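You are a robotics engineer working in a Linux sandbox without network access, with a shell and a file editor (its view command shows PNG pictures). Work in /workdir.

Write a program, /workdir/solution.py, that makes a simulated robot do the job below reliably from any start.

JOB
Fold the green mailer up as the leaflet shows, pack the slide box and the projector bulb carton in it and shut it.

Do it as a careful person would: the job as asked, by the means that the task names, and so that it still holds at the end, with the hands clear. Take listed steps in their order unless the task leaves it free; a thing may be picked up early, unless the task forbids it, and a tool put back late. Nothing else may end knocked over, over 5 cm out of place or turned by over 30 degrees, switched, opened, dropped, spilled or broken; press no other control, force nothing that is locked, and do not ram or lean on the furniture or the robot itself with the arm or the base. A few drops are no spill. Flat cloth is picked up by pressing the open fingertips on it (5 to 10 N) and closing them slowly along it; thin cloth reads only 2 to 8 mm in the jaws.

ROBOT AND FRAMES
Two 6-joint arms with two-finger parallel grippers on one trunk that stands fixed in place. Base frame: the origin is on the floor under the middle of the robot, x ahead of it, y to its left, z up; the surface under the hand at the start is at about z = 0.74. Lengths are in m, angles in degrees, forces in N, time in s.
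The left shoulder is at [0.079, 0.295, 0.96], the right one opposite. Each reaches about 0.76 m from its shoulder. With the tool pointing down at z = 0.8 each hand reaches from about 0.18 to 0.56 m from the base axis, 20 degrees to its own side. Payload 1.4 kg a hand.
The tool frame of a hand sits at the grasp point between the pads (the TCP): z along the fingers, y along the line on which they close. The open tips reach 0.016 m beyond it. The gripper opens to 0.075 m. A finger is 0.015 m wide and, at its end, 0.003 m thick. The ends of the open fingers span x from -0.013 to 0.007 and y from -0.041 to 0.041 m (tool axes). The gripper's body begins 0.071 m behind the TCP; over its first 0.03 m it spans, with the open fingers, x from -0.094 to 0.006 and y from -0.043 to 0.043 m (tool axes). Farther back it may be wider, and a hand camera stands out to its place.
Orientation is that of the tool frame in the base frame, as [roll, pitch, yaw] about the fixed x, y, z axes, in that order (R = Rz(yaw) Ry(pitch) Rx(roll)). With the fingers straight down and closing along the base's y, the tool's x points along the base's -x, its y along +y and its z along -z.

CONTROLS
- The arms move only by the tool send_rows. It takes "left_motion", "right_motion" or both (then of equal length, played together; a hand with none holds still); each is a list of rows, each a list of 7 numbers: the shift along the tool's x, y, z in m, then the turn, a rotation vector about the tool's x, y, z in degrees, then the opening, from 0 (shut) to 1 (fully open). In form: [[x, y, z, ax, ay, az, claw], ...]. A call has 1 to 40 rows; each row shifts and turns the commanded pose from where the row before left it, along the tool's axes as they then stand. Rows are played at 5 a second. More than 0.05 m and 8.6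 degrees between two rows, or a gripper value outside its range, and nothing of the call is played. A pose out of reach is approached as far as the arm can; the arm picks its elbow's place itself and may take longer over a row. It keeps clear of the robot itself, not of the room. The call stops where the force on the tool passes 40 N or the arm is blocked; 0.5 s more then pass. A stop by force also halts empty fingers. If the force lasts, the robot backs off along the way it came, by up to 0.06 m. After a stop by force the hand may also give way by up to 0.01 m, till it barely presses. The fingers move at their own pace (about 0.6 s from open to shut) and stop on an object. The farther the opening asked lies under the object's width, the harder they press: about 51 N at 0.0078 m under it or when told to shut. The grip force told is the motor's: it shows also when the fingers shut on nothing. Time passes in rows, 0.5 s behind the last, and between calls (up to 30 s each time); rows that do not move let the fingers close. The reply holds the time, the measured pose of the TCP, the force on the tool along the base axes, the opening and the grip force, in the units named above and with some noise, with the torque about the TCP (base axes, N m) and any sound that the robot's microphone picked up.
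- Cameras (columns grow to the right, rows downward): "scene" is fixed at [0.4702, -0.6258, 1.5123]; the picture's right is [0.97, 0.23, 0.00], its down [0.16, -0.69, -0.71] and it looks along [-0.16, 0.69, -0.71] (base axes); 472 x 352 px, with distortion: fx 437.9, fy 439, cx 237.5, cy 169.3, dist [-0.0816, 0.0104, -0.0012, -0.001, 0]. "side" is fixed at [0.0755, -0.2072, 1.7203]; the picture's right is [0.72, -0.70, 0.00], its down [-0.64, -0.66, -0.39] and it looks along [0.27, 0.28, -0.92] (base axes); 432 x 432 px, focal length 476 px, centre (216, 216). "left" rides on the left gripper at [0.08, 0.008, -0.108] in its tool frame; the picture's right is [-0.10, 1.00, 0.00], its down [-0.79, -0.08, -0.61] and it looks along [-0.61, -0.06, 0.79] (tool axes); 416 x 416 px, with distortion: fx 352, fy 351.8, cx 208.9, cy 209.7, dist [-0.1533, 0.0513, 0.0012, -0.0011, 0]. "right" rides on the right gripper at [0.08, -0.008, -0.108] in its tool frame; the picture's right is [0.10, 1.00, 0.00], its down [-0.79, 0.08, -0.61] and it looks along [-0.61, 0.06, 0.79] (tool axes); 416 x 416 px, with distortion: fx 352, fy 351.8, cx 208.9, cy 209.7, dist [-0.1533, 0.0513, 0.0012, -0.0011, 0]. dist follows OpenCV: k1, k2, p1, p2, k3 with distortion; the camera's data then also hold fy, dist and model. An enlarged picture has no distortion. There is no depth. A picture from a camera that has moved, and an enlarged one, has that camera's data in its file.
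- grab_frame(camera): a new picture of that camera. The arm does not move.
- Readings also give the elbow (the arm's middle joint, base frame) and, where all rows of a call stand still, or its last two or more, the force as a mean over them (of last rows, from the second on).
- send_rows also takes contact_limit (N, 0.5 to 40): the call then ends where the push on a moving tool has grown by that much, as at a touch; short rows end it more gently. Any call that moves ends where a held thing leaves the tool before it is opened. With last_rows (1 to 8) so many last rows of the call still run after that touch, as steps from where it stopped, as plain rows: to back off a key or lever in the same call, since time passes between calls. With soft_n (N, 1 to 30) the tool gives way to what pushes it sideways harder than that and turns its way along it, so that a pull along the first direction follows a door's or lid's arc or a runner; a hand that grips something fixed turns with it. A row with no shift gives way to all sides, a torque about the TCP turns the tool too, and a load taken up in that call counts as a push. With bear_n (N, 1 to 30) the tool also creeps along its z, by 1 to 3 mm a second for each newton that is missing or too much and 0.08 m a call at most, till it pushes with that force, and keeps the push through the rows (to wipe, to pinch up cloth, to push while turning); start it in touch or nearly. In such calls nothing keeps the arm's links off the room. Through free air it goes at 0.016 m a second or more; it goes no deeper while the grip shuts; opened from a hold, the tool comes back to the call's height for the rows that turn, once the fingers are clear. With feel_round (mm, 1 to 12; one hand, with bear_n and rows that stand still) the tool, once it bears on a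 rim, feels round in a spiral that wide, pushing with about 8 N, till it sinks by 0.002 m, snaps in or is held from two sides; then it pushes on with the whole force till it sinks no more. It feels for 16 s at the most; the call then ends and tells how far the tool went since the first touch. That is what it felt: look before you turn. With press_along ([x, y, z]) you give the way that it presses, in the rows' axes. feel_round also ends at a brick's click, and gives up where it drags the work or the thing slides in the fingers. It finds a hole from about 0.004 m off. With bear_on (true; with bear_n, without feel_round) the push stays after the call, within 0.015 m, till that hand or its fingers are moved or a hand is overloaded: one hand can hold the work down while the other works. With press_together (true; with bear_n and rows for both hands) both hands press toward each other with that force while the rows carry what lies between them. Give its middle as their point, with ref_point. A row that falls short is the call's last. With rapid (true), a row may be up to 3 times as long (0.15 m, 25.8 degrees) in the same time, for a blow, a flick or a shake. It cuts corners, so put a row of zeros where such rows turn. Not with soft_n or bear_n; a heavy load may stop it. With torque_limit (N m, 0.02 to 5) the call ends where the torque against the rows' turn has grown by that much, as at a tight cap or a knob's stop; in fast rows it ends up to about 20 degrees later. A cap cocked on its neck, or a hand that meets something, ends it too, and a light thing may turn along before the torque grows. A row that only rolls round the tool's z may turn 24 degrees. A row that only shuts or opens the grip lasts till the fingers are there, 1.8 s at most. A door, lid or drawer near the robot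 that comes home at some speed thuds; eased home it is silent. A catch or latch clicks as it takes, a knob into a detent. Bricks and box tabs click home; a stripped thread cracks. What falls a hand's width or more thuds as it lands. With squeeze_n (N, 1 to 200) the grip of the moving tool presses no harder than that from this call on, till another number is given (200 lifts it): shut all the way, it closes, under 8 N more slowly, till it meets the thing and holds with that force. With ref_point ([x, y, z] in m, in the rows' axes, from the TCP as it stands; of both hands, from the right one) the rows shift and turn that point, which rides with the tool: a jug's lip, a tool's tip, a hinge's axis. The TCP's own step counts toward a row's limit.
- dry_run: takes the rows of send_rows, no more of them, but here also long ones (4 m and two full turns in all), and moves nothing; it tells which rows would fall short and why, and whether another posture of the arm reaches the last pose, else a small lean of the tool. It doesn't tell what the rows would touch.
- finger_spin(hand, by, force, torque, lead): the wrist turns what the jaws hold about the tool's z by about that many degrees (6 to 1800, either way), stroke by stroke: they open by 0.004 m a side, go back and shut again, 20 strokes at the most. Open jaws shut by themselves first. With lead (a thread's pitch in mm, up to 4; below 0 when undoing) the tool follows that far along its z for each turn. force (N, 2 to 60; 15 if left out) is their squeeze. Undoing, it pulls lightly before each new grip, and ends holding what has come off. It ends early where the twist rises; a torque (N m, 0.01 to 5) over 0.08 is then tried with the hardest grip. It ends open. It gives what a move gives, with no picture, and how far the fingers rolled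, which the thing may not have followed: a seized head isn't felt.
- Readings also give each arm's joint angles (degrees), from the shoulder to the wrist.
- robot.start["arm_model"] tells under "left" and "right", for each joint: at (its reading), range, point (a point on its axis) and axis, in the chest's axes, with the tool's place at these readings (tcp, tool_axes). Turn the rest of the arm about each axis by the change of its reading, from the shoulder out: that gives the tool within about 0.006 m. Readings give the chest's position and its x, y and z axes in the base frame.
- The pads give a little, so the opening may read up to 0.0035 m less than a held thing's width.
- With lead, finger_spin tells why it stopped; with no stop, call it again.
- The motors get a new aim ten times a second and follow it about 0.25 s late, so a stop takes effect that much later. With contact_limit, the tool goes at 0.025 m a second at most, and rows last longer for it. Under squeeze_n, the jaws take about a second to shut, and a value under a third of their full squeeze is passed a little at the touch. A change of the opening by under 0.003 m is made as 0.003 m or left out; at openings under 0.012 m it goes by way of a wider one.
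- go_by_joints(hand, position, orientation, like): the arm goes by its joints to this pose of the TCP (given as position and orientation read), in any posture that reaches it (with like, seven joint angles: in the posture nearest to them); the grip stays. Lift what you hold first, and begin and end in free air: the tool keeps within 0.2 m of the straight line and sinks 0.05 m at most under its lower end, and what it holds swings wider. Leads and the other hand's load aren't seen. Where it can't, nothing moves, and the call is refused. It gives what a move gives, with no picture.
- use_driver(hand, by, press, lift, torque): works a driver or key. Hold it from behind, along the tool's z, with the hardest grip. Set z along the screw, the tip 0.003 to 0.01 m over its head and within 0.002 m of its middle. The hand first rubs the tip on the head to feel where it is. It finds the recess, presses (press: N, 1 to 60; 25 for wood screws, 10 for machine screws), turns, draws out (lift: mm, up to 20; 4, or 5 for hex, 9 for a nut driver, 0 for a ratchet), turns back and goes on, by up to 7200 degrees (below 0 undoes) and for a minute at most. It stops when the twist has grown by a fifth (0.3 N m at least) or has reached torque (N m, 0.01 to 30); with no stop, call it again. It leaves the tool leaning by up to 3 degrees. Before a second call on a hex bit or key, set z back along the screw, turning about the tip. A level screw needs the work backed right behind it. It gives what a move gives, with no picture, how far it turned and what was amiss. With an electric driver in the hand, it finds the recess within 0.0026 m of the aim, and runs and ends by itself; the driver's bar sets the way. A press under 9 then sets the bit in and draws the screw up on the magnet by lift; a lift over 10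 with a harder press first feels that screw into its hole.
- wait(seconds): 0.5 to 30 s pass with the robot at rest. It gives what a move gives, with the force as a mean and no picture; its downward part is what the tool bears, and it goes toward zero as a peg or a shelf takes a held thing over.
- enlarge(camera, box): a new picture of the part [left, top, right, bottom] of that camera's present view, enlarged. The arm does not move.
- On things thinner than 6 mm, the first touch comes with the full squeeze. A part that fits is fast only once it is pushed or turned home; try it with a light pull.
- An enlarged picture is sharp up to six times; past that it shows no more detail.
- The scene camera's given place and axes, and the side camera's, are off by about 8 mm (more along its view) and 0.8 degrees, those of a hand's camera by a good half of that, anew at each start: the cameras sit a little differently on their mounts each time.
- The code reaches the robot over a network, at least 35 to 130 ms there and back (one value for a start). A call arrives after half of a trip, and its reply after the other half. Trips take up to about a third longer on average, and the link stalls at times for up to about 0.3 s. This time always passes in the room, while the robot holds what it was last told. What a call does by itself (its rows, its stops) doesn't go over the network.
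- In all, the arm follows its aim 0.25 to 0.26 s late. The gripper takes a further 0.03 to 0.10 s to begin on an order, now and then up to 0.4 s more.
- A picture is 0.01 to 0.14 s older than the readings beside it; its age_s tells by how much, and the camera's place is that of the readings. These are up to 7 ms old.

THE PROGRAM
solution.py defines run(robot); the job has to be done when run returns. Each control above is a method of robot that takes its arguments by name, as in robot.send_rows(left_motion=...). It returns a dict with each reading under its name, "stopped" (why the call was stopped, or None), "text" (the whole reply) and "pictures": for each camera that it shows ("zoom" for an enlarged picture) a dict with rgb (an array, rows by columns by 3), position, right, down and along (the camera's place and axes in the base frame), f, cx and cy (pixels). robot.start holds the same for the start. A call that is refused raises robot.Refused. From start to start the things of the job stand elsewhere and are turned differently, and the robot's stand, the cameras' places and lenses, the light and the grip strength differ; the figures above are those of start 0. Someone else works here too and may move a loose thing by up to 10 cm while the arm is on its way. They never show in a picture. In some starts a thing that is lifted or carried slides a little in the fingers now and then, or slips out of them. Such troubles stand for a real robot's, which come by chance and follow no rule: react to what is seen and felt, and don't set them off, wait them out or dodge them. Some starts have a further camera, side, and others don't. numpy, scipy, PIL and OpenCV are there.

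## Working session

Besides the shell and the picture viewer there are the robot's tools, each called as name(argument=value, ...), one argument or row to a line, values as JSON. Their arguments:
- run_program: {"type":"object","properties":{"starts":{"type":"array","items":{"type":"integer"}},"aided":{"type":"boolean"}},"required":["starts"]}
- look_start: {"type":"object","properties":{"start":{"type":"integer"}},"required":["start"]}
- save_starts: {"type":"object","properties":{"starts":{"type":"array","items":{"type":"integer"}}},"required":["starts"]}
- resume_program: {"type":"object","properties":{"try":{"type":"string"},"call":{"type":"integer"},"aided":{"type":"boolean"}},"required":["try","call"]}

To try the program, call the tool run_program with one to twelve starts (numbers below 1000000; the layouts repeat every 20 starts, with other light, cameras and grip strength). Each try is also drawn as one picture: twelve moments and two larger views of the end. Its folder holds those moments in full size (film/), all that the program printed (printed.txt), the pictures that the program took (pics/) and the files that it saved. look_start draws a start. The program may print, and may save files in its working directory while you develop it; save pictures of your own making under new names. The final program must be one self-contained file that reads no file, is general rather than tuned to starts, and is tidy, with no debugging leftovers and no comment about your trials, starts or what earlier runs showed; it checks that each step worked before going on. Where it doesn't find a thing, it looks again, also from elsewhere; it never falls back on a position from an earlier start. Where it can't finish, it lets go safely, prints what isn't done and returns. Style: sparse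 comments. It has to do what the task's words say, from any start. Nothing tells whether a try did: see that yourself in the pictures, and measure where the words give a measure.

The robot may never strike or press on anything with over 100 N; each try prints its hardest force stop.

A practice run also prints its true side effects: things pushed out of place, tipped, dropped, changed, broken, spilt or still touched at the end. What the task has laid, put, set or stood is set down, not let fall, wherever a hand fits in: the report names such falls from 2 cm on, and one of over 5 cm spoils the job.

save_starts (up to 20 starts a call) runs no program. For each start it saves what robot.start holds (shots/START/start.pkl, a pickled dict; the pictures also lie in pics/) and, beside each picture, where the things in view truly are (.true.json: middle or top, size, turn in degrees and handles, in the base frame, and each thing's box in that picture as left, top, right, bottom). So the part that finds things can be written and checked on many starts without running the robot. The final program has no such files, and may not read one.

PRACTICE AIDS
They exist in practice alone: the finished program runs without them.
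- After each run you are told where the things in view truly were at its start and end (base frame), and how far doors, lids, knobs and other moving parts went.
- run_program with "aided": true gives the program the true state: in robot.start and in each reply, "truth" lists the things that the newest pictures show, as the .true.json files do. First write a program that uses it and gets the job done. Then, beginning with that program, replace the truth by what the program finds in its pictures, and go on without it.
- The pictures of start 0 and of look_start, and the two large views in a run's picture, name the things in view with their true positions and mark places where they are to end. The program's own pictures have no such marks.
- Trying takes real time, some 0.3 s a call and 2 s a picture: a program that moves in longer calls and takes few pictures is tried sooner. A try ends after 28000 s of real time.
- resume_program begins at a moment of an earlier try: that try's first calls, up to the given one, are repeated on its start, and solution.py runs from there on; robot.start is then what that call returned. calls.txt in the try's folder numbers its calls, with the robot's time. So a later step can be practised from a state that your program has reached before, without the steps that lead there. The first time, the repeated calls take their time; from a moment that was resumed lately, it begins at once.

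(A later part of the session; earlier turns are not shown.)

```bash
cd /workdir && cat src/base.py src/model.py src/arms.py src/tools.py src/room.py
```

```text
import re
import time
from contextlib import suppress

import cv2
import numpy as np
from scipy.linalg import block_diag
from scipy.optimize import least_squares
from scipy.spatial.transform import Rotation as Rot

X, Y, Z = np.eye(3)
SIDES = ("left", "right")


def unit(v):
    v = np.asarray(v, float)
    return v / np.sqrt(v @ v)


def rot(axis, deg):
    x, y, z = unit(axis)
    K, a = np.array([[0, -z, y], [z, 0, -x], [-y, x, 0]]), np.radians(deg)
    return np.eye(3) + np.sin(a) * K + (1 - np.cos(a)) * K @ K


def pose(p=(0, 0, 0), R=np.eye(3)):
    T = np.eye(4)
    T[:3, :3], T[:3, 3] = R, p
    return T


def inv(T):
    return pose(-T[:3, :3].T @ T[:3, 3], T[:3, :3].T)


def at(T, p):
    return np.asarray(p, float) @ T[:3, :3].T + T[:3, 3]


def about(point, axis, deg):
    R = rot(axis, deg)
    return pose(point - R @ np.asarray(point, float), R)


def turn_of(R):
    return Rot.from_matrix(R).as_rotvec(degrees=True)


def axes(z, y):
    """Tool orientation with the fingers along z, closing as nearly along y as they can."""
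    z = unit(z)
    x = unit(np.cross(y, z))
    return np.column_stack([x, np.cross(z, x), z])


def blend(A, B, s):
    R = A[:3, :3] @ Rot.from_rotvec(s * turn_of(A[:3, :3].T @ B[:3, :3]), degrees=True).as_matrix()
    return pose(A[:3, 3] + s * (B[:3, 3] - A[:3, 3]), R)


def swing(a, b, axis):
    """The angle about axis that takes a toward b."""
    return np.degrees(np.arctan2(np.cross(a, b) @ axis, a @ b - (a @ axis) * (b @ axis)))


class Kin:
    """One arm's kinematics in the base frame."""

    def __init__(self, model, chest):
        use = [0, 1, 3, 4, 5, 6]
        self.q0 = np.array(model["at"])[use]
        self.lo, self.hi = np.array(model["range"])[use].T
        self.point = p = np.array(model["point"])[use] + chest
        self.axis = a = np.array([unit(model["axis"][i]) for i in use])
        self.tool = pose(np.add(model["tcp"], chest), Rot.from_matrix(np.array(model["tool_axes"]).T).as_matrix())
        self.wrist = p[5] + (p[4] - p[5]) @ a[5] * a[5]

    def chain(self, q):
        """The tool's pose, and each joint's place and axis."""
        R, t, points, spins = np.eye(3), np.zeros(3), [], []
        for a, p, d in zip(self.axis, self.point, q - self.q0):
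            points.append(R @ p + t)
            spins.append(R @ a)
            J = rot(a, d)
            R, t = R @ J, t + R @ (p - J @ p)
        return pose(t, R) @ self.tool, np.array(points), np.array(spins)

    def solve(self, T):
        """Joint angles for the pose T, and the degrees to spare at the tightest joint (below 0: out of reach)."""
        p, a, w = self.point, self.axis, self.wrist
        D = T @ inv(self.tool)
        pan = swing(w - p[0], at(D, w) - p[0], a[0])
        D = about(p[0], a[0], -pan) @ D
        roll = D[:3, :3] @ a[5]
        bend = np.degrees(np.arccos(np.clip(roll @ a[1], -1, 1)) - np.arccos(a[5] @ a[1])) * np.sign(np.cross(a[1], a[5]) @ a[4])
        pitch = swing(rot(a[4], bend) @ a[5], roll, a[1])
        spin = swing(a[4], (rot(a[1], pitch) @ rot(a[4], bend)).T @ D[:3, :3] @ a[4], a[5])
        upper, fore = p[2] - p[1], p[3] - p[2]
        span = at(D, w) - rot(a[1], pitch) @ (w - p[3]) - p[1]
        cosine = (span @ span - upper @ upper - fore @ fore) / (2 * np.linalg.norm(upper) * np.linalg.norm(fore))
        elbow = np.degrees(np.arccos(np.clip(cosine, -1, 1))) - swing(upper, fore, a[1])
        lift = swing(upper + rot(a[1], elbow) @ fore, span, a[1])
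        q = (self.q0 + [pan, lift, elbow, pitch - lift - elbow, bend, spin] + 180) % 360 - 180
        return q, min((q - self.lo).min(), (self.hi - q).min(), 200 * (0.99 - cosine))


def mm(*v):
    return np.array(v, float) / 1000


HALF = 0.0015


def blank():
    """The mailer's panels as name: (parent, hinge point, hinge axis, outline). Its x points to the lid, its y to the left."""
    def both(*half):
        return mm(*half, *[(u, -v) for u, v in half[::-1]])

    panels = {
        "base": (None, None, None, both((-51.7, 83.3), (51.7, 83.3))),
        "front": ("base", mm(-51.7, 0, 0), Y, both((-106.3, 0.1), (-109.2, 7.1), (-116.3, 10), (-116.3, 80), (-51.7, 80))),
        "back": ("base", mm(51.7, 0, 0), -Y, both((51.7, 80), (116.7, 80))),
        "lid": ("back", mm(116.7, 0, 0), -Y, both((116.7, 72), (216.5, 72))),
        "tuck": ("lid", mm(216.5, 0, 0), -Y, both((216.5, 67.5), (254.6, 67.5), (264.6, 64.8), (271.9, 57.5), (274.6, 47.5))),
    }
    ear = [(54.8, 80), (54.8, 123.6), (58.5, 127.2), (98.7, 127.2), (113, 101.7), (113.5, 80)]
    wing = [(119.5, 72), (122, 84.3), (126.8, 96.5), (134, 106.6), (145.4, 116.7), (161.6, 128), (190, 128), (208.5, 72)]
    for side, s in (("left", 1), ("right", -1)):
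        for name, parent, hinge, outline in (
                ("front ear", "front", 80, [(-u, v) for u, v in ear]),
                ("back ear", "back", 80, ear),
                ("wing", "lid", 72, wing),
                ("outer", "base", 83.3, [(-53, 83.3), (-53, 148.3), (53, 148.3), (53, 83.3)]),
                ("top", side + " outer", 148.3, [(-48.8, 148.3), (-48.7, 155.3), (48.7, 155.3), (48.8, 148.3)]),
                ("inner", side + " top", 155.3, [(-48.7, 155.3), (-46, 218.3), (46, 218.3), (48.7, 155.3)])):
            panels[side + " " + name] = (parent, mm(0, s * hinge, 0), s * X, mm(*outline) * [1, s])
    return panels


PANELS = blank()
CREASES = list(PANELS)[1:]


def panel_poses(frame, angle):
    out = {"base": frame}
    for name in CREASES:
        parent, point, axis, _ = PANELS[name]
        out[name] = out[parent] @ about(point, axis, angle[name]) if angle.get(name) else out[parent]
    return out


STIFF = np.array([80.0, 80, 80, 10, 10, 10])
FLEX = np.array([0, 0.01, 0.16, 0.33, 0, 0])
SLACK = np.array([0.13, 0.36, 0.16, 0.2, 0.23, 0.17])
FULL = 0.075
TIP = mm(0, 0, 16)


class Trouble(Exception):
    pass


class Arm:
    """One arm: turns true poses into commands, and readings into true poses."""

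    def __init__(self, side, start):
        self.side = side
        self.kin = Kin(start["arm_model"][side], np.array(start["chest position"]))
        self.offset, self.stand = np.zeros(6), np.eye(4)
        self.update(start)
        self.gap, self.cmd, self.adrift = self.opening, self.read, False
        self.resync()

    def resync(self):
        self.push, self.way = np.zeros((2, 6))
        self.aim = self.true()
        self.aim_q = self.solve(self.aim)[0]

    def update(self, reply):
        s = self.side
        self.read = pose(reply[s + "_position"], Rot.from_euler("xyz", reply[s + "_orientation"], degrees=True).as_matrix())
        self.q = self.kin.solve(self.read)[0]
        self.force = np.array(reply.get(s + "_mean force", reply[s + "_contact_force"]))
        self.opening = reply[s + "_finger_gap"]

    def torques(self, q, push):
        """Joint torques from the arm's weight, and from a push: a force and a torque at the TCP."""
        F, p, a = self.kin.chain(q)
        centres = np.array([p[0], (p[1] + p[2]) / 2, (p[2] + p[3]) / 2, p[4], p[5], at(F, [-0.04, 0, -0.08])])
        weights = 9.81 * np.array([0, 1.2, 1.0, 0.5, 0.4, 0.7])
        moment = np.cumsum((weights[:, None] * centres)[::-1], 0)[::-1] - np.cumsum(weights[::-1])[::-1, None] * p
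        return (a * np.cross(moment, -Z)).sum(1), np.cross(a, F[:3, 3] - p) @ push[:3] + a @ push[3:]

    def bent(self, q):
        return q + FLEX * np.subtract(*self.torques(q, self.push))

    def true_q(self):
        return self.bent(self.q) + self.offset

    def true(self):
        return self.stand @ self.kin.chain(self.true_q())[0]

    def solve(self, T):
        return self.kin.solve(inv(self.stand) @ T)

    def order(self, T, gap, push, tip):
        """The command that takes the tool to the true pose T, where it pushes with that force. At the end of its reach it leans about its tip."""
        for leaned in range(16):
            q, spare = self.solve(T)
            way = np.clip(self.way + (q - self.aim_q) / 0.08, -1, 1)
            weight, load = self.torques(q, push)
            cmd = self.kin.chain(q - self.offset - FLEX * (weight - load) + np.degrees(load / STIFF) + SLACK * way)[0]
            if spare > -3 and self.kin.solve(cmd)[1] > 1.5:
                break
            T = about(at(T, tip), np.cross(T[:3, 2], (at(T, -10 * TIP) - self.kin.point[0]) * [1, 1, 0]), 1) @ T
        else:
            raise Trouble(f"the {self.side} hand cannot reach {T[:3, 3].round(3)} ({q.round()})")
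        if leaned: print(f'~{leaned}', end=' ')
        self.aim, self.aim_q, self.way, self.gap, self.push = T, q, way, gap, push
        return cmd, float(np.clip(gap / FULL, 0, 1))

    def relative(self, orders):
        rows = []
        for cmd, claw in orders:
            D, self.cmd = inv(self.cmd) @ cmd, cmd
            rows.append([*map(float, D[:3, 3]), *map(float, turn_of(D[:3, :3])), claw])
        return rows


class Goal:
    """A tool pose, an opening and a push; what is None stays. The tool's point tip goes there in a line, and bears the push."""

    def __init__(self, T=None, gap=None, push=None, tip=TIP, twist=0.0):
        self.T, self.gap, self.push, self.tip, self.twist = T, gap, push, tip, twist


class Arms:
    def __init__(self, robot):
        self.robot, self.now, self.clicks = robot, robot.start, 0
        self.arm = {s: Arm(s, robot.start) for s in SIDES}

    def __getitem__(self, side):
        return self.arm[side]

    def take(self, reply):
        self.now = reply
        self.clicks += "click" in reply["text"]
        for a in self.arm.values():
            a.update(reply)

    def wait(self, seconds):
        self.take(self.robot.wait(seconds=seconds))

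    def go(self, paths, step=0.03, turn=7.5, rest=0, **options):
        """Moves the hands through their lists of goals, in step with each other."""
        paths = {s: p if isinstance(p, list) else [p] for s, p in paths.items()}
        rows = {s: [] for s in paths}
        for k in range(max(map(len, paths.values()))):
            legs, n = {}, 1
            for s, path in paths.items():
                a, g = self[s], path[k] if k < len(path) else Goal()
                A, B = a.aim @ pose(g.tip), (a.aim if g.T is None else g.T) @ pose(g.tip)
                push = a.push if g.push is None else np.r_[g.push, np.cross(B[:3, :3] @ g.tip, g.push) + g.twist * Z]
                legs[s] = (A, B, g.tip, np.r_[a.gap, a.push], np.r_[a.gap if g.gap is None else g.gap, push])
                n = max(n, np.linalg.norm(B[:3, 3] - A[:3, 3]) / step, np.linalg.norm(turn_of(A[:3, :3].T @ B[:3, :3])) / turn,
                        np.linalg.norm(push - a.push) / 5)
            for f in np.linspace(0, 1, int(np.ceil(n - 1e-6)) + 1)[1:]:
                for s, (A, B, tip, old, new) in legs.items():
                    mix = old + f * (new - old)
                    rows[s].append(self[s].order(blend(A, B, f) @ pose(-tip), mix[0], mix[1:], tip))
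        self.play({s: r + r[-1:] * rest for s, r in rows.items()}, **options)
        for a in map(self.arm.get, paths):
            if a.adrift and not a.push.any() and at(a.aim, TIP)[2] > 0.815:
                self.wait(0.5)
                a.cmd, a.adrift = a.kin.chain(a.q + SLACK * a.way)[0], False

    def play(self, orders, carrying=False, **options):
        """Sends the commands. Card that slips from between the fingers ends a call, which then goes on unless something is carried."""
        done = 0
        while done < len(next(iter(orders.values()))):
            rows = {s + "_motion": self[s].relative(o[done:done + 40]) for s, o in orders.items()}
            long = any(np.linalg.norm(r[:3]) > 0.049 or np.linalg.norm(r[3:6]) > 8.5 for rs in rows.values() for r in rs)
            self.take(self.robot.send_rows(**rows, **options, **({"rapid": True} if long else {})))
            why = self.now["stopped"] or next((line for line in self.now["text"].split("\n") if "short" in line), None)
            if not why:
                done += 40
                continue
            print('STOP', why)
            row = re.search(r"row (\d+)", why)
            done += int(row[1]) if row else 40
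            for s in orders:
                self[s].cmd, self[s].adrift = self[s].read, not self.now["stopped"]
            if carrying or "held thing" not in why:
                for s in orders:
                    self[s].resync()
                raise Trouble(f"a move ended early: {why}")


MIRROR = np.diag([1.0, -1, 1, 1])


def other(side):
    return SIDES[1 - SIDES.index(side)]


def lean(out, near=0.0, closing=Y):
    """A left hand's orientation: from upright its wrist leans to the left by out and toward the robot by near."""
    return axes(-(rot(X, -out) @ rot(Y, -near) @ Z), closing)


def placed(p, R, tip=TIP):
    """The tool pose that has its point tip at p, which is in mm."""
    return pose(mm(*p) - R @ tip, R)


def sided(side, T):
    return T if side == "left" else MIRROR @ T @ MIRROR


def aimed(tilt, bearing=0.0, roll=0.0):
    """A left hand's orientation: the wrist is tilted from upright toward the left, and from there by bearing toward the robot.
    With no roll the fingers close in the plane of the tilt; a roll of 90 has the camera under the hand."""
    return rot(Z, bearing) @ rot(X, -tilt) @ rot(Z, -roll) @ np.diag([-1.0, 1, -1])


TABLE = 0.74
SIZE = {"slide box": mm(100, 54, 19), "bulb carton": mm(85, 40, 19)}
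LABEL = {"slide box": mm(87, 41), "bulb carton": mm(76, 31)}
LENGTH = 0.2746
PARK = {"left": pose([0.47, 0.3, TABLE]), "right": pose([0.455, -0.272, TABLE])}


def station(x):
    return pose([x, 0, TABLE + HALF])


def rectangle(T, low, high):
    return at(T, [(low[0], low[1], 0), (high[0], low[1], 0), (high[0], high[1], 0), (low[0], high[1], 0)])


def footprint(name, T, fingers=0.0):
    half = SIZE[name] / 2 + fingers * Y
    return rectangle(T, -half, half)


def sweep(A, B):
    """The ground that the flat mailer covers on its way from A to B."""
    return [at(blend(A, B, s), np.pad(p[3], ((0, 0), (0, 1)))) for s in np.linspace(0, 1, 12) for p in PANELS.values()]


ELBOW_ROOM = [rectangle(station(0), mm(150, -232), mm(575, 245)), rectangle(station(0), mm(270, -340), mm(392, 340))]


class Ground:
    """How far places on the table are from a set of outlines."""

    CELL, CORNER = 0.004, np.array([0, -0.7])

    def __init__(self, outlines):
        free = np.ones((350, 250), np.uint8)
        for outline in outlines:
            cv2.fillPoly(free, [self.cells(outline)], 0)
        self.room = self.CELL * cv2.distanceTransform(free, cv2.DIST_L2, 5)

    def cells(self, points):
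        return np.clip((points[:, :2] - self.CORNER) / self.CELL + 0.5, 0, (249, 349)).astype(np.int32)

    def around(self, outline):
        edge = np.linspace(outline, np.roll(outline, 1, 0), 12).reshape(-1, 3)
        return self.room[tuple(self.cells(edge).T[::-1])].min()


def grasps(steep=False):
    """Tool poses in an item's frame, the best first."""
    leans = ((0, 0), (12, 0)) if steep else ((12, 0), (0, 0), (25, 0), (-15, 0), (35, 0), (-30, 0), (12, 10), (12, -10), (30, 10), (30, -10), (-30, 10), (-30, -10))
    return [placed((0, 0, 9 + abs(pitch) / 10), rot(Z, yaw) @ rot(Y, -pitch) @ rot(X, roll) @ lean(0)) for pitch, roll in leans for yaw in (0, 180)]


def spots(side):
    """Places to put an item down, the best first."""
    best = PARK[side]
    all_ = [pose([x, y, TABLE], rot(Z, yaw)) for x in np.arange(0.325, 0.53, 0.015) for y in np.arange(-0.28, 0.3, 0.0125) for yaw in (0, 90)]
    return [best] + sorted(all_, key=lambda T: np.linalg.norm(T[:3, 3] - best[:3, 3]))
```

```bash
cd /workdir && cat src/eyes.py src/devkit.py fake.py exp.py lg.sh st.sh ed.py
```

```text
RIGID = np.full(6 + len(CREASES), 1e-6)


def misfit(A, B):
    D = inv(A) @ B
    return np.r_[D[:3, 3], turn_of(D[:3, :3])]


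class Eyes:
    """The cameras, and where they truly are."""

    def __init__(self, robot, arms):
        self.robot, self.arms, self.lens = robot, arms, robot.start["pictures"]
        self.fixed = [name for name in self.lens if name not in SIDES]
        self.slip = {name: np.eye(4) for name in self.lens}
        self.mount = {s: inv(arms[s].read) @ camera_pose(self.lens[s]) for s in SIDES}

    def place(self, name, told, q):
        if name in SIDES:
            a = self.arms[name]
            told = a.stand @ a.kin.chain(q + a.offset)[0] @ self.mount[name]
        return told @ self.slip[name]

    def view(self, name, cam):
        told = camera_pose(cam)
        q = self.arms[name].bent(self.arms[name].kin.solve(told @ inv(self.mount[name]))[0]) if name in SIDES else None
        view = View(name, cam, self.place(name, told, q), [part for s in SIDES for part in arm_parts(self.arms[s])])
        view.q = q
        return view

    def grab(self, name):
        return self.view(name, self.robot.grab_frame(camera=name)["pictures"][name])

    def sees(self, name, points):
        """The share of these points that a picture would show."""
        T = self.arms[name].read @ self.mount[name] if name in SIDES else camera_pose(self.lens[name])
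        view = self.view(name, dict(self.lens[name], position=T[:3, 3], right=T[:3, 0], down=T[:3, 1], along=T[:3, 2]))
        return view.read(view.free, view.project(points[None])).mean()

    def look(self, points, least=0.2, margin=12):
        """Pictures of these points from all cameras that show enough of them."""
        return [self.grab(name) if name in SIDES else self.zoom(name, points, margin) for name in self.lens if self.sees(name, points) > least]

    def zoom(self, name, points, margin=12):
        """A picture from a fixed camera, enlarged round these points."""
        whole = self.view(name, self.lens[name])
        uv, size = whole.project(points), whole.free.shape[::-1]
        low, high = np.clip(uv.min(0) - margin, 0, size), np.clip(uv.max(0) + margin, 0, size)
        if (high - low).min() < 24:
            return self.grab(name)
        return self.view(name, self.robot.enlarge(camera=name, box=[int(x) for x in (*low, *high)])["pictures"]["zoom"])

    def align(self, view, frame, reach):
        """Moves a view till it shows the flat blank at that frame. Tells whether it is found."""
        flat = dict.fromkeys(CREASES, 0.0)
        view.T = frame @ inv(scan([(view, view.green, faces(flat, 0.016))], frame, reach, 200 * reach, 8)[0]) @ view.T
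        fit([view], frame, flat, RIGID, (0.02, 3), (0.03, 0.02, 0.012))
        *_, information, share = fit([view], frame, flat, RIGID, (0.02, 3))
        view.blur, view.frame = np.linalg.inv(information[-6:, -6:]), frame
        return share > 0.55

    def calibrate(self, views, frame):
        """Finds the joints' offsets, the cameras' slips and the blank's frame that agree best with these aligned views.
        Returns the frame and each view's misfit, in standard deviations."""
        camera = np.array([0.006, 0.006, 0.012, 0.6, 0.6, 0.6])
        sigma = np.r_[0.1, 0.1, 20, np.tile([2.5] * 6 + [0.003, 0.003, 0.003, 0.5, 1, 0.1], 2), np.ravel([camera * (0.6 if n in SIDES else 1) for n in self.lens])]

        def adopt(x):
            for a, (offset, stand) in zip(map(self.arms.__getitem__, SIDES), x[3:27].reshape(2, 2, 6)):
                a.offset, a.stand = offset, pose(a.kin.point[0]) @ nudge(stand) @ pose(-a.kin.point[0])
            self.slip = dict(zip(self.lens, map(nudge, x[27:].reshape(-1, 6))))
            return level(frame, [x[0], x[1], 0], x[2])

        def weight(v):
            blur = v.blur + np.diag(np.repeat((2e-4, 0.03), 3) ** 2)
            if v.name in SIDES:
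                J = np.array([misfit(*(self.place(v.name, None, v.q + d) for d in (0, step))) for step in np.diag(np.repeat((0.08, 0.12), 3))])
                blur += J.T @ J
            return np.linalg.inv(np.linalg.cholesky(blur))

        def residuals(x):
            F = adopt(x * sigma)
            return np.r_[np.ravel([w @ misfit(F @ inv(v.frame) @ v.T, self.place(v.name, v.told, v.q)) for v, w in zip(views, weights)]), x]

        weights = [weight(v) for v in views]
        x = least_squares(residuals, np.zeros(len(sigma)), method="lm", ftol=1e-3).x
        best = least_squares(residuals, x, loss="soft_l1", f_scale=2, ftol=1e-3)
        return adopt(best.x * sigma), np.sqrt((best.fun[:6 * len(views)].reshape(-1, 6) ** 2).mean(1))


import pickle, glob, os, builtins


def print(*a, **k):
    with open('log.txt', 'a') as f:
        builtins.print(*a, **k, file=f)


class Counted:
    def __init__(self, robot, n=0):
        self.robot, self.n, self.start, self.Refused, self.time = robot, n, robot.start, robot.Refused, robot.start['time']
        self.truth = {t['name']: t for t in robot.start.get('truth', [])}

    def __getattr__(self, name):
        def call(**k):
            self.n += 1
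            r = getattr(self.robot, name)(**k)
            self.time = r.get('time', self.time)
            if name in ('grab_frame', 'enlarge'):
                self.truth.update({t['name']: t for t in r.get('truth', [])})
            else:
                self.truth = {}
            return r
        return call


_init = View.__init__
def _keep(self, *a):
    _init(self, *a)
    self.args = a
View.__init__ = _keep


def nick(n):
    return "".join(w[0].upper() if w in ("left", "right") else w[:2] for w in n.split())


def f3(v, k=1000):
    return "[" + " ".join(f"{x*k:.0f}" for x in v) + "]"


def true_frame():
    t = RB.truth.get("green mailer")
    return t and pose([*t["centre"][:2], 0.7415], rot(Z, (t["yaw"] + 180) % 180 - 90))


def true_angles():
    return {t["name"][13:].replace(" wall top", " top").replace(" wall", "").replace("lid wing", "wing").replace(" flap", "").replace("lid tuck", "tuck"): t["now"]
            for t in RB.truth.values() if "now" in t and t["name"].startswith("green mailer ")}


def true_item(name):
    return next((pose([*t["centre"][:2], t["centre"][2] - .0095], rot(Z, t["yaw"])) for n, t in RB.truth.items() if n.endswith(name) and 'goal' not in n), None)


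def gauge():
    return JOB.__dict__.get('gauge', np.eye(4))


def log(tag, s=None):
    if s is None:
        return print(tag)
    a, Mi = JOB.arms[s], inv(JOB.frame)
    print(tag, s[0], f3(at(Mi @ a.aim, TIP)), 'e', f3(at(Mi @ a.true(), TIP) - at(Mi @ a.aim, TIP)), f'g{a.opening*1000:.1f}', f3(a.force, 1) if np.linalg.norm(a.force) > 22 else '')


def log_shot(s, on=True):
    if on:
        v = JOB.eyes.grab(s)
        cv2.imwrite(f'shot_{RB.n:03d}.png', v.rgb[:, :, ::-1])


def log_see(views, before, doubt, share):
    import sys
    F, A, B = true_frame(), true_angles(), JOB.angle
    last = JOB.__dict__.setdefault('shown', dict.fromkeys(CREASES, 0.0))
    s = ' '.join(f"{nick(c)}={B[c]:.0f}" + (f"/{A[c]:.0f}" if c in A and abs(A[c] - B[c]) > 2.5 else '' if c in A else '?')
                 for c in CREASES if c in doubt or abs(A.get(c, B[c]) - last[c]) > 2.5 or abs(A.get(c, B[c]) - B[c]) > 7)
    last.update({c: A.get(c, B[c]) for c in CREASES if c in doubt or abs(A.get(c, B[c]) - last[c]) > 2.5})
    e = '' if F is None else misfit(gauge() @ F, JOB.frame)[[0, 1, 5]] * (1000, 1000, 1)
    f = sys._getframe(2)
    print(f' @{RB.n} {f.f_code.co_name}', f3(JOB.frame[:2, 3]), f'{swing(X, JOB.frame[:3, 0], Z):.0f}', ('E' + f3(e, 1)) if len(e) and np.abs(e).max() > 1.5 else '', f's{share:.1f}' if share < .55 else '', s)
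    pickle.dump(([v.args for v in views], before, doubt, JOB.frame, B, RB.truth, gauge()), open(f'see_{RB.n:03d}.pkl', 'wb'))


def log_item(views, name, near, T, score):
    G = true_item(name)
    e = None if G is None or T is None else misfit(gauge() @ G, T)
    print(f' @{RB.n} item', name[:5], f'{score:.2f}', None if T is None else f3(T[:3, 3]), '' if e is None else f3([*e[:3] * 1000, (e[5] + 90) % 180 - 90], 1))
    pickle.dump(([v.args for v in views], name, near, T, RB.truth, gauge()), open(f'item_{RB.n:03d}_{name[:2]}.pkl', 'wb'))


def log_survey(views, chi):
    F = true_frame()
    if F is not None:
        JOB.gauge = JOB.frame @ inv(F)
    print('survey', [sum(v.name == s for v in views) for s in SIDES], len(views), f'chi {np.median(chi):.2f} {chi.max():.2f}', '' if F is None else f3(misfit(F, JOB.frame)[[0, 1, 5]] * (1000, 1000, 1), 1),
          *[f3(JOB.arms[s].offset, 1) for s in SIDES])


def peek(p=(0, 0, 40), h=.2):
    for n in JOB.eyes.fixed:
        JOB.eyes.zoom(n, at(JOB.frame, mm(*p) + h * np.array(box((-1, 1), (-1, 1), (0,)))))


def save(name):
    arms = JOB.arms
    arms.wait(0.5)
    pickle.dump((RB.n, RB.time, name, {k: v for k, v in JOB.eyes.__dict__.items() if k not in ('robot', 'arms')}, {k: v for k, v in JOB.__dict__.items() if k not in ('arms', 'robot', 'eyes')},
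                 {s: {k: v for k, v in arms[s].__dict__.items() if k != 'kin'} for s in SIDES}, MODEL), open(f'cp_{name}.pkl', 'wb'))
    print(f'== {name} {RB.n} t={RB.time:.0f}')


def begin(robot, cls):
    """Returns the name of the last stage that is done."""
    global RB, JOB, MODEL
    done = None
    if robot.start['time'] > 0:
        cks = [pickle.load(open(f, 'rb')) for f in sorted(glob.glob('/workdir/runs/*/cp_*.pkl'), reverse=True)[:900]]
        best = min(cks, key=lambda ck: abs(ck[1] - robot.start['time']) / 10 + 300 * sum(np.abs(ck[5][s]['read'][:3, 3] - robot.start[s + '_position']).max() for s in SIDES))
        print('resuming', best[2], best[0], round(best[1] - robot.start['time'], 2))
        n, _, done, eyes, job, arms, MODEL = best
        robot.start['arm_model'], robot.start['pictures'] = MODEL, eyes['lens']
        RB = Counted(robot, n)
        JOB = cls(RB)
        JOB.__dict__.update(job)
        JOB.eyes.__dict__.update(eyes)
        for s in SIDES:
            JOB.arms[s].__dict__.update(arms[s])
    else:
        RB, MODEL = Counted(robot), robot.start['arm_model']
        JOB = cls(RB)
    return done


def run(robot):
    done = begin(robot, Job)
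    stages = Job.STAGES[Job.STAGES.index(done) + 1:] if done else Job.STAGES
    try:
        for name in stages[:stages.index(LAST) + 1] if LAST in stages else stages:
            getattr(JOB, name)()
            save(name)
    except Trouble as e:
        print("TROUBLE", e)
        peek()
        for s in SIDES:
            log('end', s)
from lib import *
import lib, clr, builtins
G=lib.__dict__
G['f3']=lambda *a:''
for n in ('log','log_see','log_shot','log_item','log_survey','peek'): G[n]=lambda *a,**k:None
exec(open('src/job.py').read(),G)
REC=[]; STAGE=['']
class FR:
    def __init__(s): s.start=pickle.load(open('shots/18/start.pkl','rb'))
def play(self,orders,carrying=False,**o):
    for s,r in orders.items():
        a=self[s]; a.cmd=a.read=r[-1][0]; a.q=a.kin.solve(a.read)[0]; a.opening=max(a.gap,JOB.width if a.gap==0 and o.get('squeeze_n') else 0)
    if STAGE[0].startswith('seat') and o.get('rest',1): pass
_order=lib.Arm.order
def order(self,T,gap,push,tip):
    r=_order(self,T,gap,push,tip); REC.append((STAGE[0],self.side,self.aim,max(gap,self.opening if gap==0 else 0),JOB.frame,dict(JOB.angle),self.solve(self.aim)[1],np.linalg.norm(turn_of(self.aim[:3,:3].T@T[:3,:3])))); return r
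lib.Arm.order=order; lib.Arm.true=lambda s:s.__dict__.get('aim') if 'aim' in s.__dict__ else s.kin.chain(s.q)[0]
lib.Arms.play=play; lib.Arms.wait=lambda s,t:None; G['print']=lambda *a,**k:None
AFTER={'pry_back':{'back':18},'raise_back':{'back':54},'over_back':{'back':80},'pry_front':{'front':22},'fold_front':{'front':85}}
class FJ(lib.Job):
    width=0; off=np.eye(4)
    def see(self,doubt={},*a,**k):
        for c in doubt:
            self.angle[c]=144 if doubt[c][0]>=100 else AFTER.get(STAGE[0],{}).get(c,{'back':80 if 'ears' in STAGE[0] else 89,'front':80,'tuck':57,'lid':0 if doubt[c][1]<30 else 90}.get(c,97 if ('ear' in c or 'wing' in c) else self.angle[c]))
    def drag(self,t):
        self.slide(t@pose(1e-3*X)); self.frame=t@self.off
    def seat(self,side):
        lib.Job.seat(self,side); self.arms.clicks+=1
    def find(self,n): self.width=SIZE[n][1]
    def spot_item(self,*a): return True
def dry(home=.305,off=np.eye(4),first='pry_back',last=None):
    global JOB
    REC.clear(); STAGE[0]=''; JOB=FJ(FR()); JOB.off=off; JOB.frame=station(home+.02)@off; JOB.item={n:PARK[s] for n,s in zip(SIZE,SIDES)}
    JOB.retire(*SIDES); G['log']=lambda t,*a:builtins.print(t) if 'RETRY' in t else 0; S=lib.Job.STAGES; JOB.drag(station(home))
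    for n in S[S.index(first):S.index(last)+1 if last else None]:
        STAGE[0]=n; JOB.width=0
        try: getattr(JOB,n)()
        except Trouble as e: builtins.print(n,'TROUBLE',e)
    return list(REC)
if __name__=='__main__':
    H=np.full((140,240),.2); who=np.full(H.shape,-1); S=lib.Job.STAGES
    for home in (.27,.305):
        R=dry(home); print(len(R))
        for n in S:
            r=[x for x in R if x[0]==n]
            if not r: continue
            pl=[];
            for x in r:
                P=np.vstack(list(clr.body(x[1],x[2],x[3])[0].values()))
                d=np.maximum(np.array([-1,-1,.80])-P[:,:3],P[:,:3]-[.16,1,.89]); pl.append((np.linalg.norm(np.maximum(d,0),axis=1)-P[:,3]).min())
                if n=='pack': continue
                for p in P[P[:,2]-P[:,3]<.82]:
                    k=int(p[3]/.005+.5); i,j=int((.75-p[0])/.005),int((.6-p[1])/.005); dd=p[3]**2-.005**2*(np.mgrid[-k:k+1,-k:k+1]**2).sum(0); h=np.where(dd>-1e-5,p[2]-np.sqrt(np.abs(dd))-.74,1); sl=np.s_[i-k:i+k+1,j-k:j+k+1]
                    who[sl]=np.where(h<H[sl],S.index(n),who[sl]); H[sl]=np.minimum(H[sl],h)
            if min(x[6] for x in r)<8 or min(pl)<.02: print(home,n,len(r),'spare %.0f lean %.0f plate %.0f'%(min(x[6] for x in r),max(x[7] for x in r),1000*min(pl)))
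    im=np.full(H.shape+(3,),255,np.uint8)
    for h,c in ((.06,(220,220,220)),(.042,(150,220,220)),(.031,(80,160,255)),(.022,(90,90,240))): im[H<h]=c
    im=cv2.resize(im,None,fx=6,fy=6,interpolation=0); px=lambda P:(np.c_[(.6-P[:,1]),(.75-P[:,0])]*1200).astype(np.int32)
    for v in np.arange(-.5,.6,.1): cv2.line(im,*map(tuple,px(np.array([[.05,v],[.75,v]])).tolist()),(120,120,120),1); cv2.putText(im,f'{v:.1f}',tuple(px(np.array([[.63,v]]))[0].tolist()),0,.5,0)
    for v in np.arange(.1,.75,.1): cv2.line(im,*map(tuple,px(np.array([[v,-.6],[v,.6]])).tolist()),(120,120,120),1); cv2.putText(im,f'{v:.1f}',tuple(px(np.array([[v,.43]]))[0].tolist()),0,.5,0)
    for i in range(2,140,5):
        for j in range(2,240,5):
            if H[i,j]<.042: cv2.putText(im,str(who[i,j]),(j*6-6,i*6+6),0,.4,0)
    for s,n in zip(SIDES,SIZE): cv2.polylines(im,[px(footprint(n,PARK[s]))],True,(255,0,0),2)
    for k in range(20):
        for n,t in truth_of(k).items():
            if 'size' in t and 'centre' in t and not n.startswith('green') and 'goal' not in n and max(t['size'])<.6:
                h=np.array(t['size'])/2; c=(200,0,200) if 'leaflet' in n else (0,160,0) if any(n.endswith(i) for i in SIZE) else (0,0,0)
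                if n.startswith('green') or (c==(0,160,0) and 1): continue
                cv2.polylines(im,[px(rectangle(pose(t['centre'],rot(Z,t.get('yaw',0))),-h,h))],True,c,1)
    cv2.imwrite('v/a.png',im[0:700,200:1250]); print(list(enumerate(S)))

#!/bin/bash
# lg.sh run from_stage [to_stage] : part of each log
for d in runs/$1_start*; do echo "#### ${d##*_}"; awk -v a="$2" -v b="$3" 'BEGIN{p=(a=="")} p{print} $1=="=="&&$2==a{p=1} $1=="=="&&$2==b{exit}' $d/log.txt | cut -c1-170; done
#!/bin/bash
# st.sh run n : how each ended
for d in runs/$1_start*; do echo "#### ${d##*_} $(grep '==' $d/log.txt | tail -1) $(grep -i error $d/printed.txt | tail -1 | cut -c1-150)"; grep -v '^==\|^end' $d/log.txt | tail -${2:-1} | cut -c1-200; done
def sub(f,a,b,n=1):
    f='src/'+f+'.py'; s=open(f).read(); assert s.count(a)>=1,(f,a); assert n==0 or s.count(a)==1,('many',f,a); open(f,'w').write(s.replace(a,b))
def method(f,name,new,indent='    '):
    import re
    f='src/'+f+'.py'; s=open(f).read()
    m=re.search(rf'^{indent}def {name}\(.*?(?=^{indent}[^\s]|^[^\s]|\Z)',s,re.S|re.M); assert m,name
    tail='\n\n' if indent else '\n\n\n'
    open(f,'w').write(s[:m.start()]+(new.strip('\n')+tail if new else '')+s[m.end():])
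```

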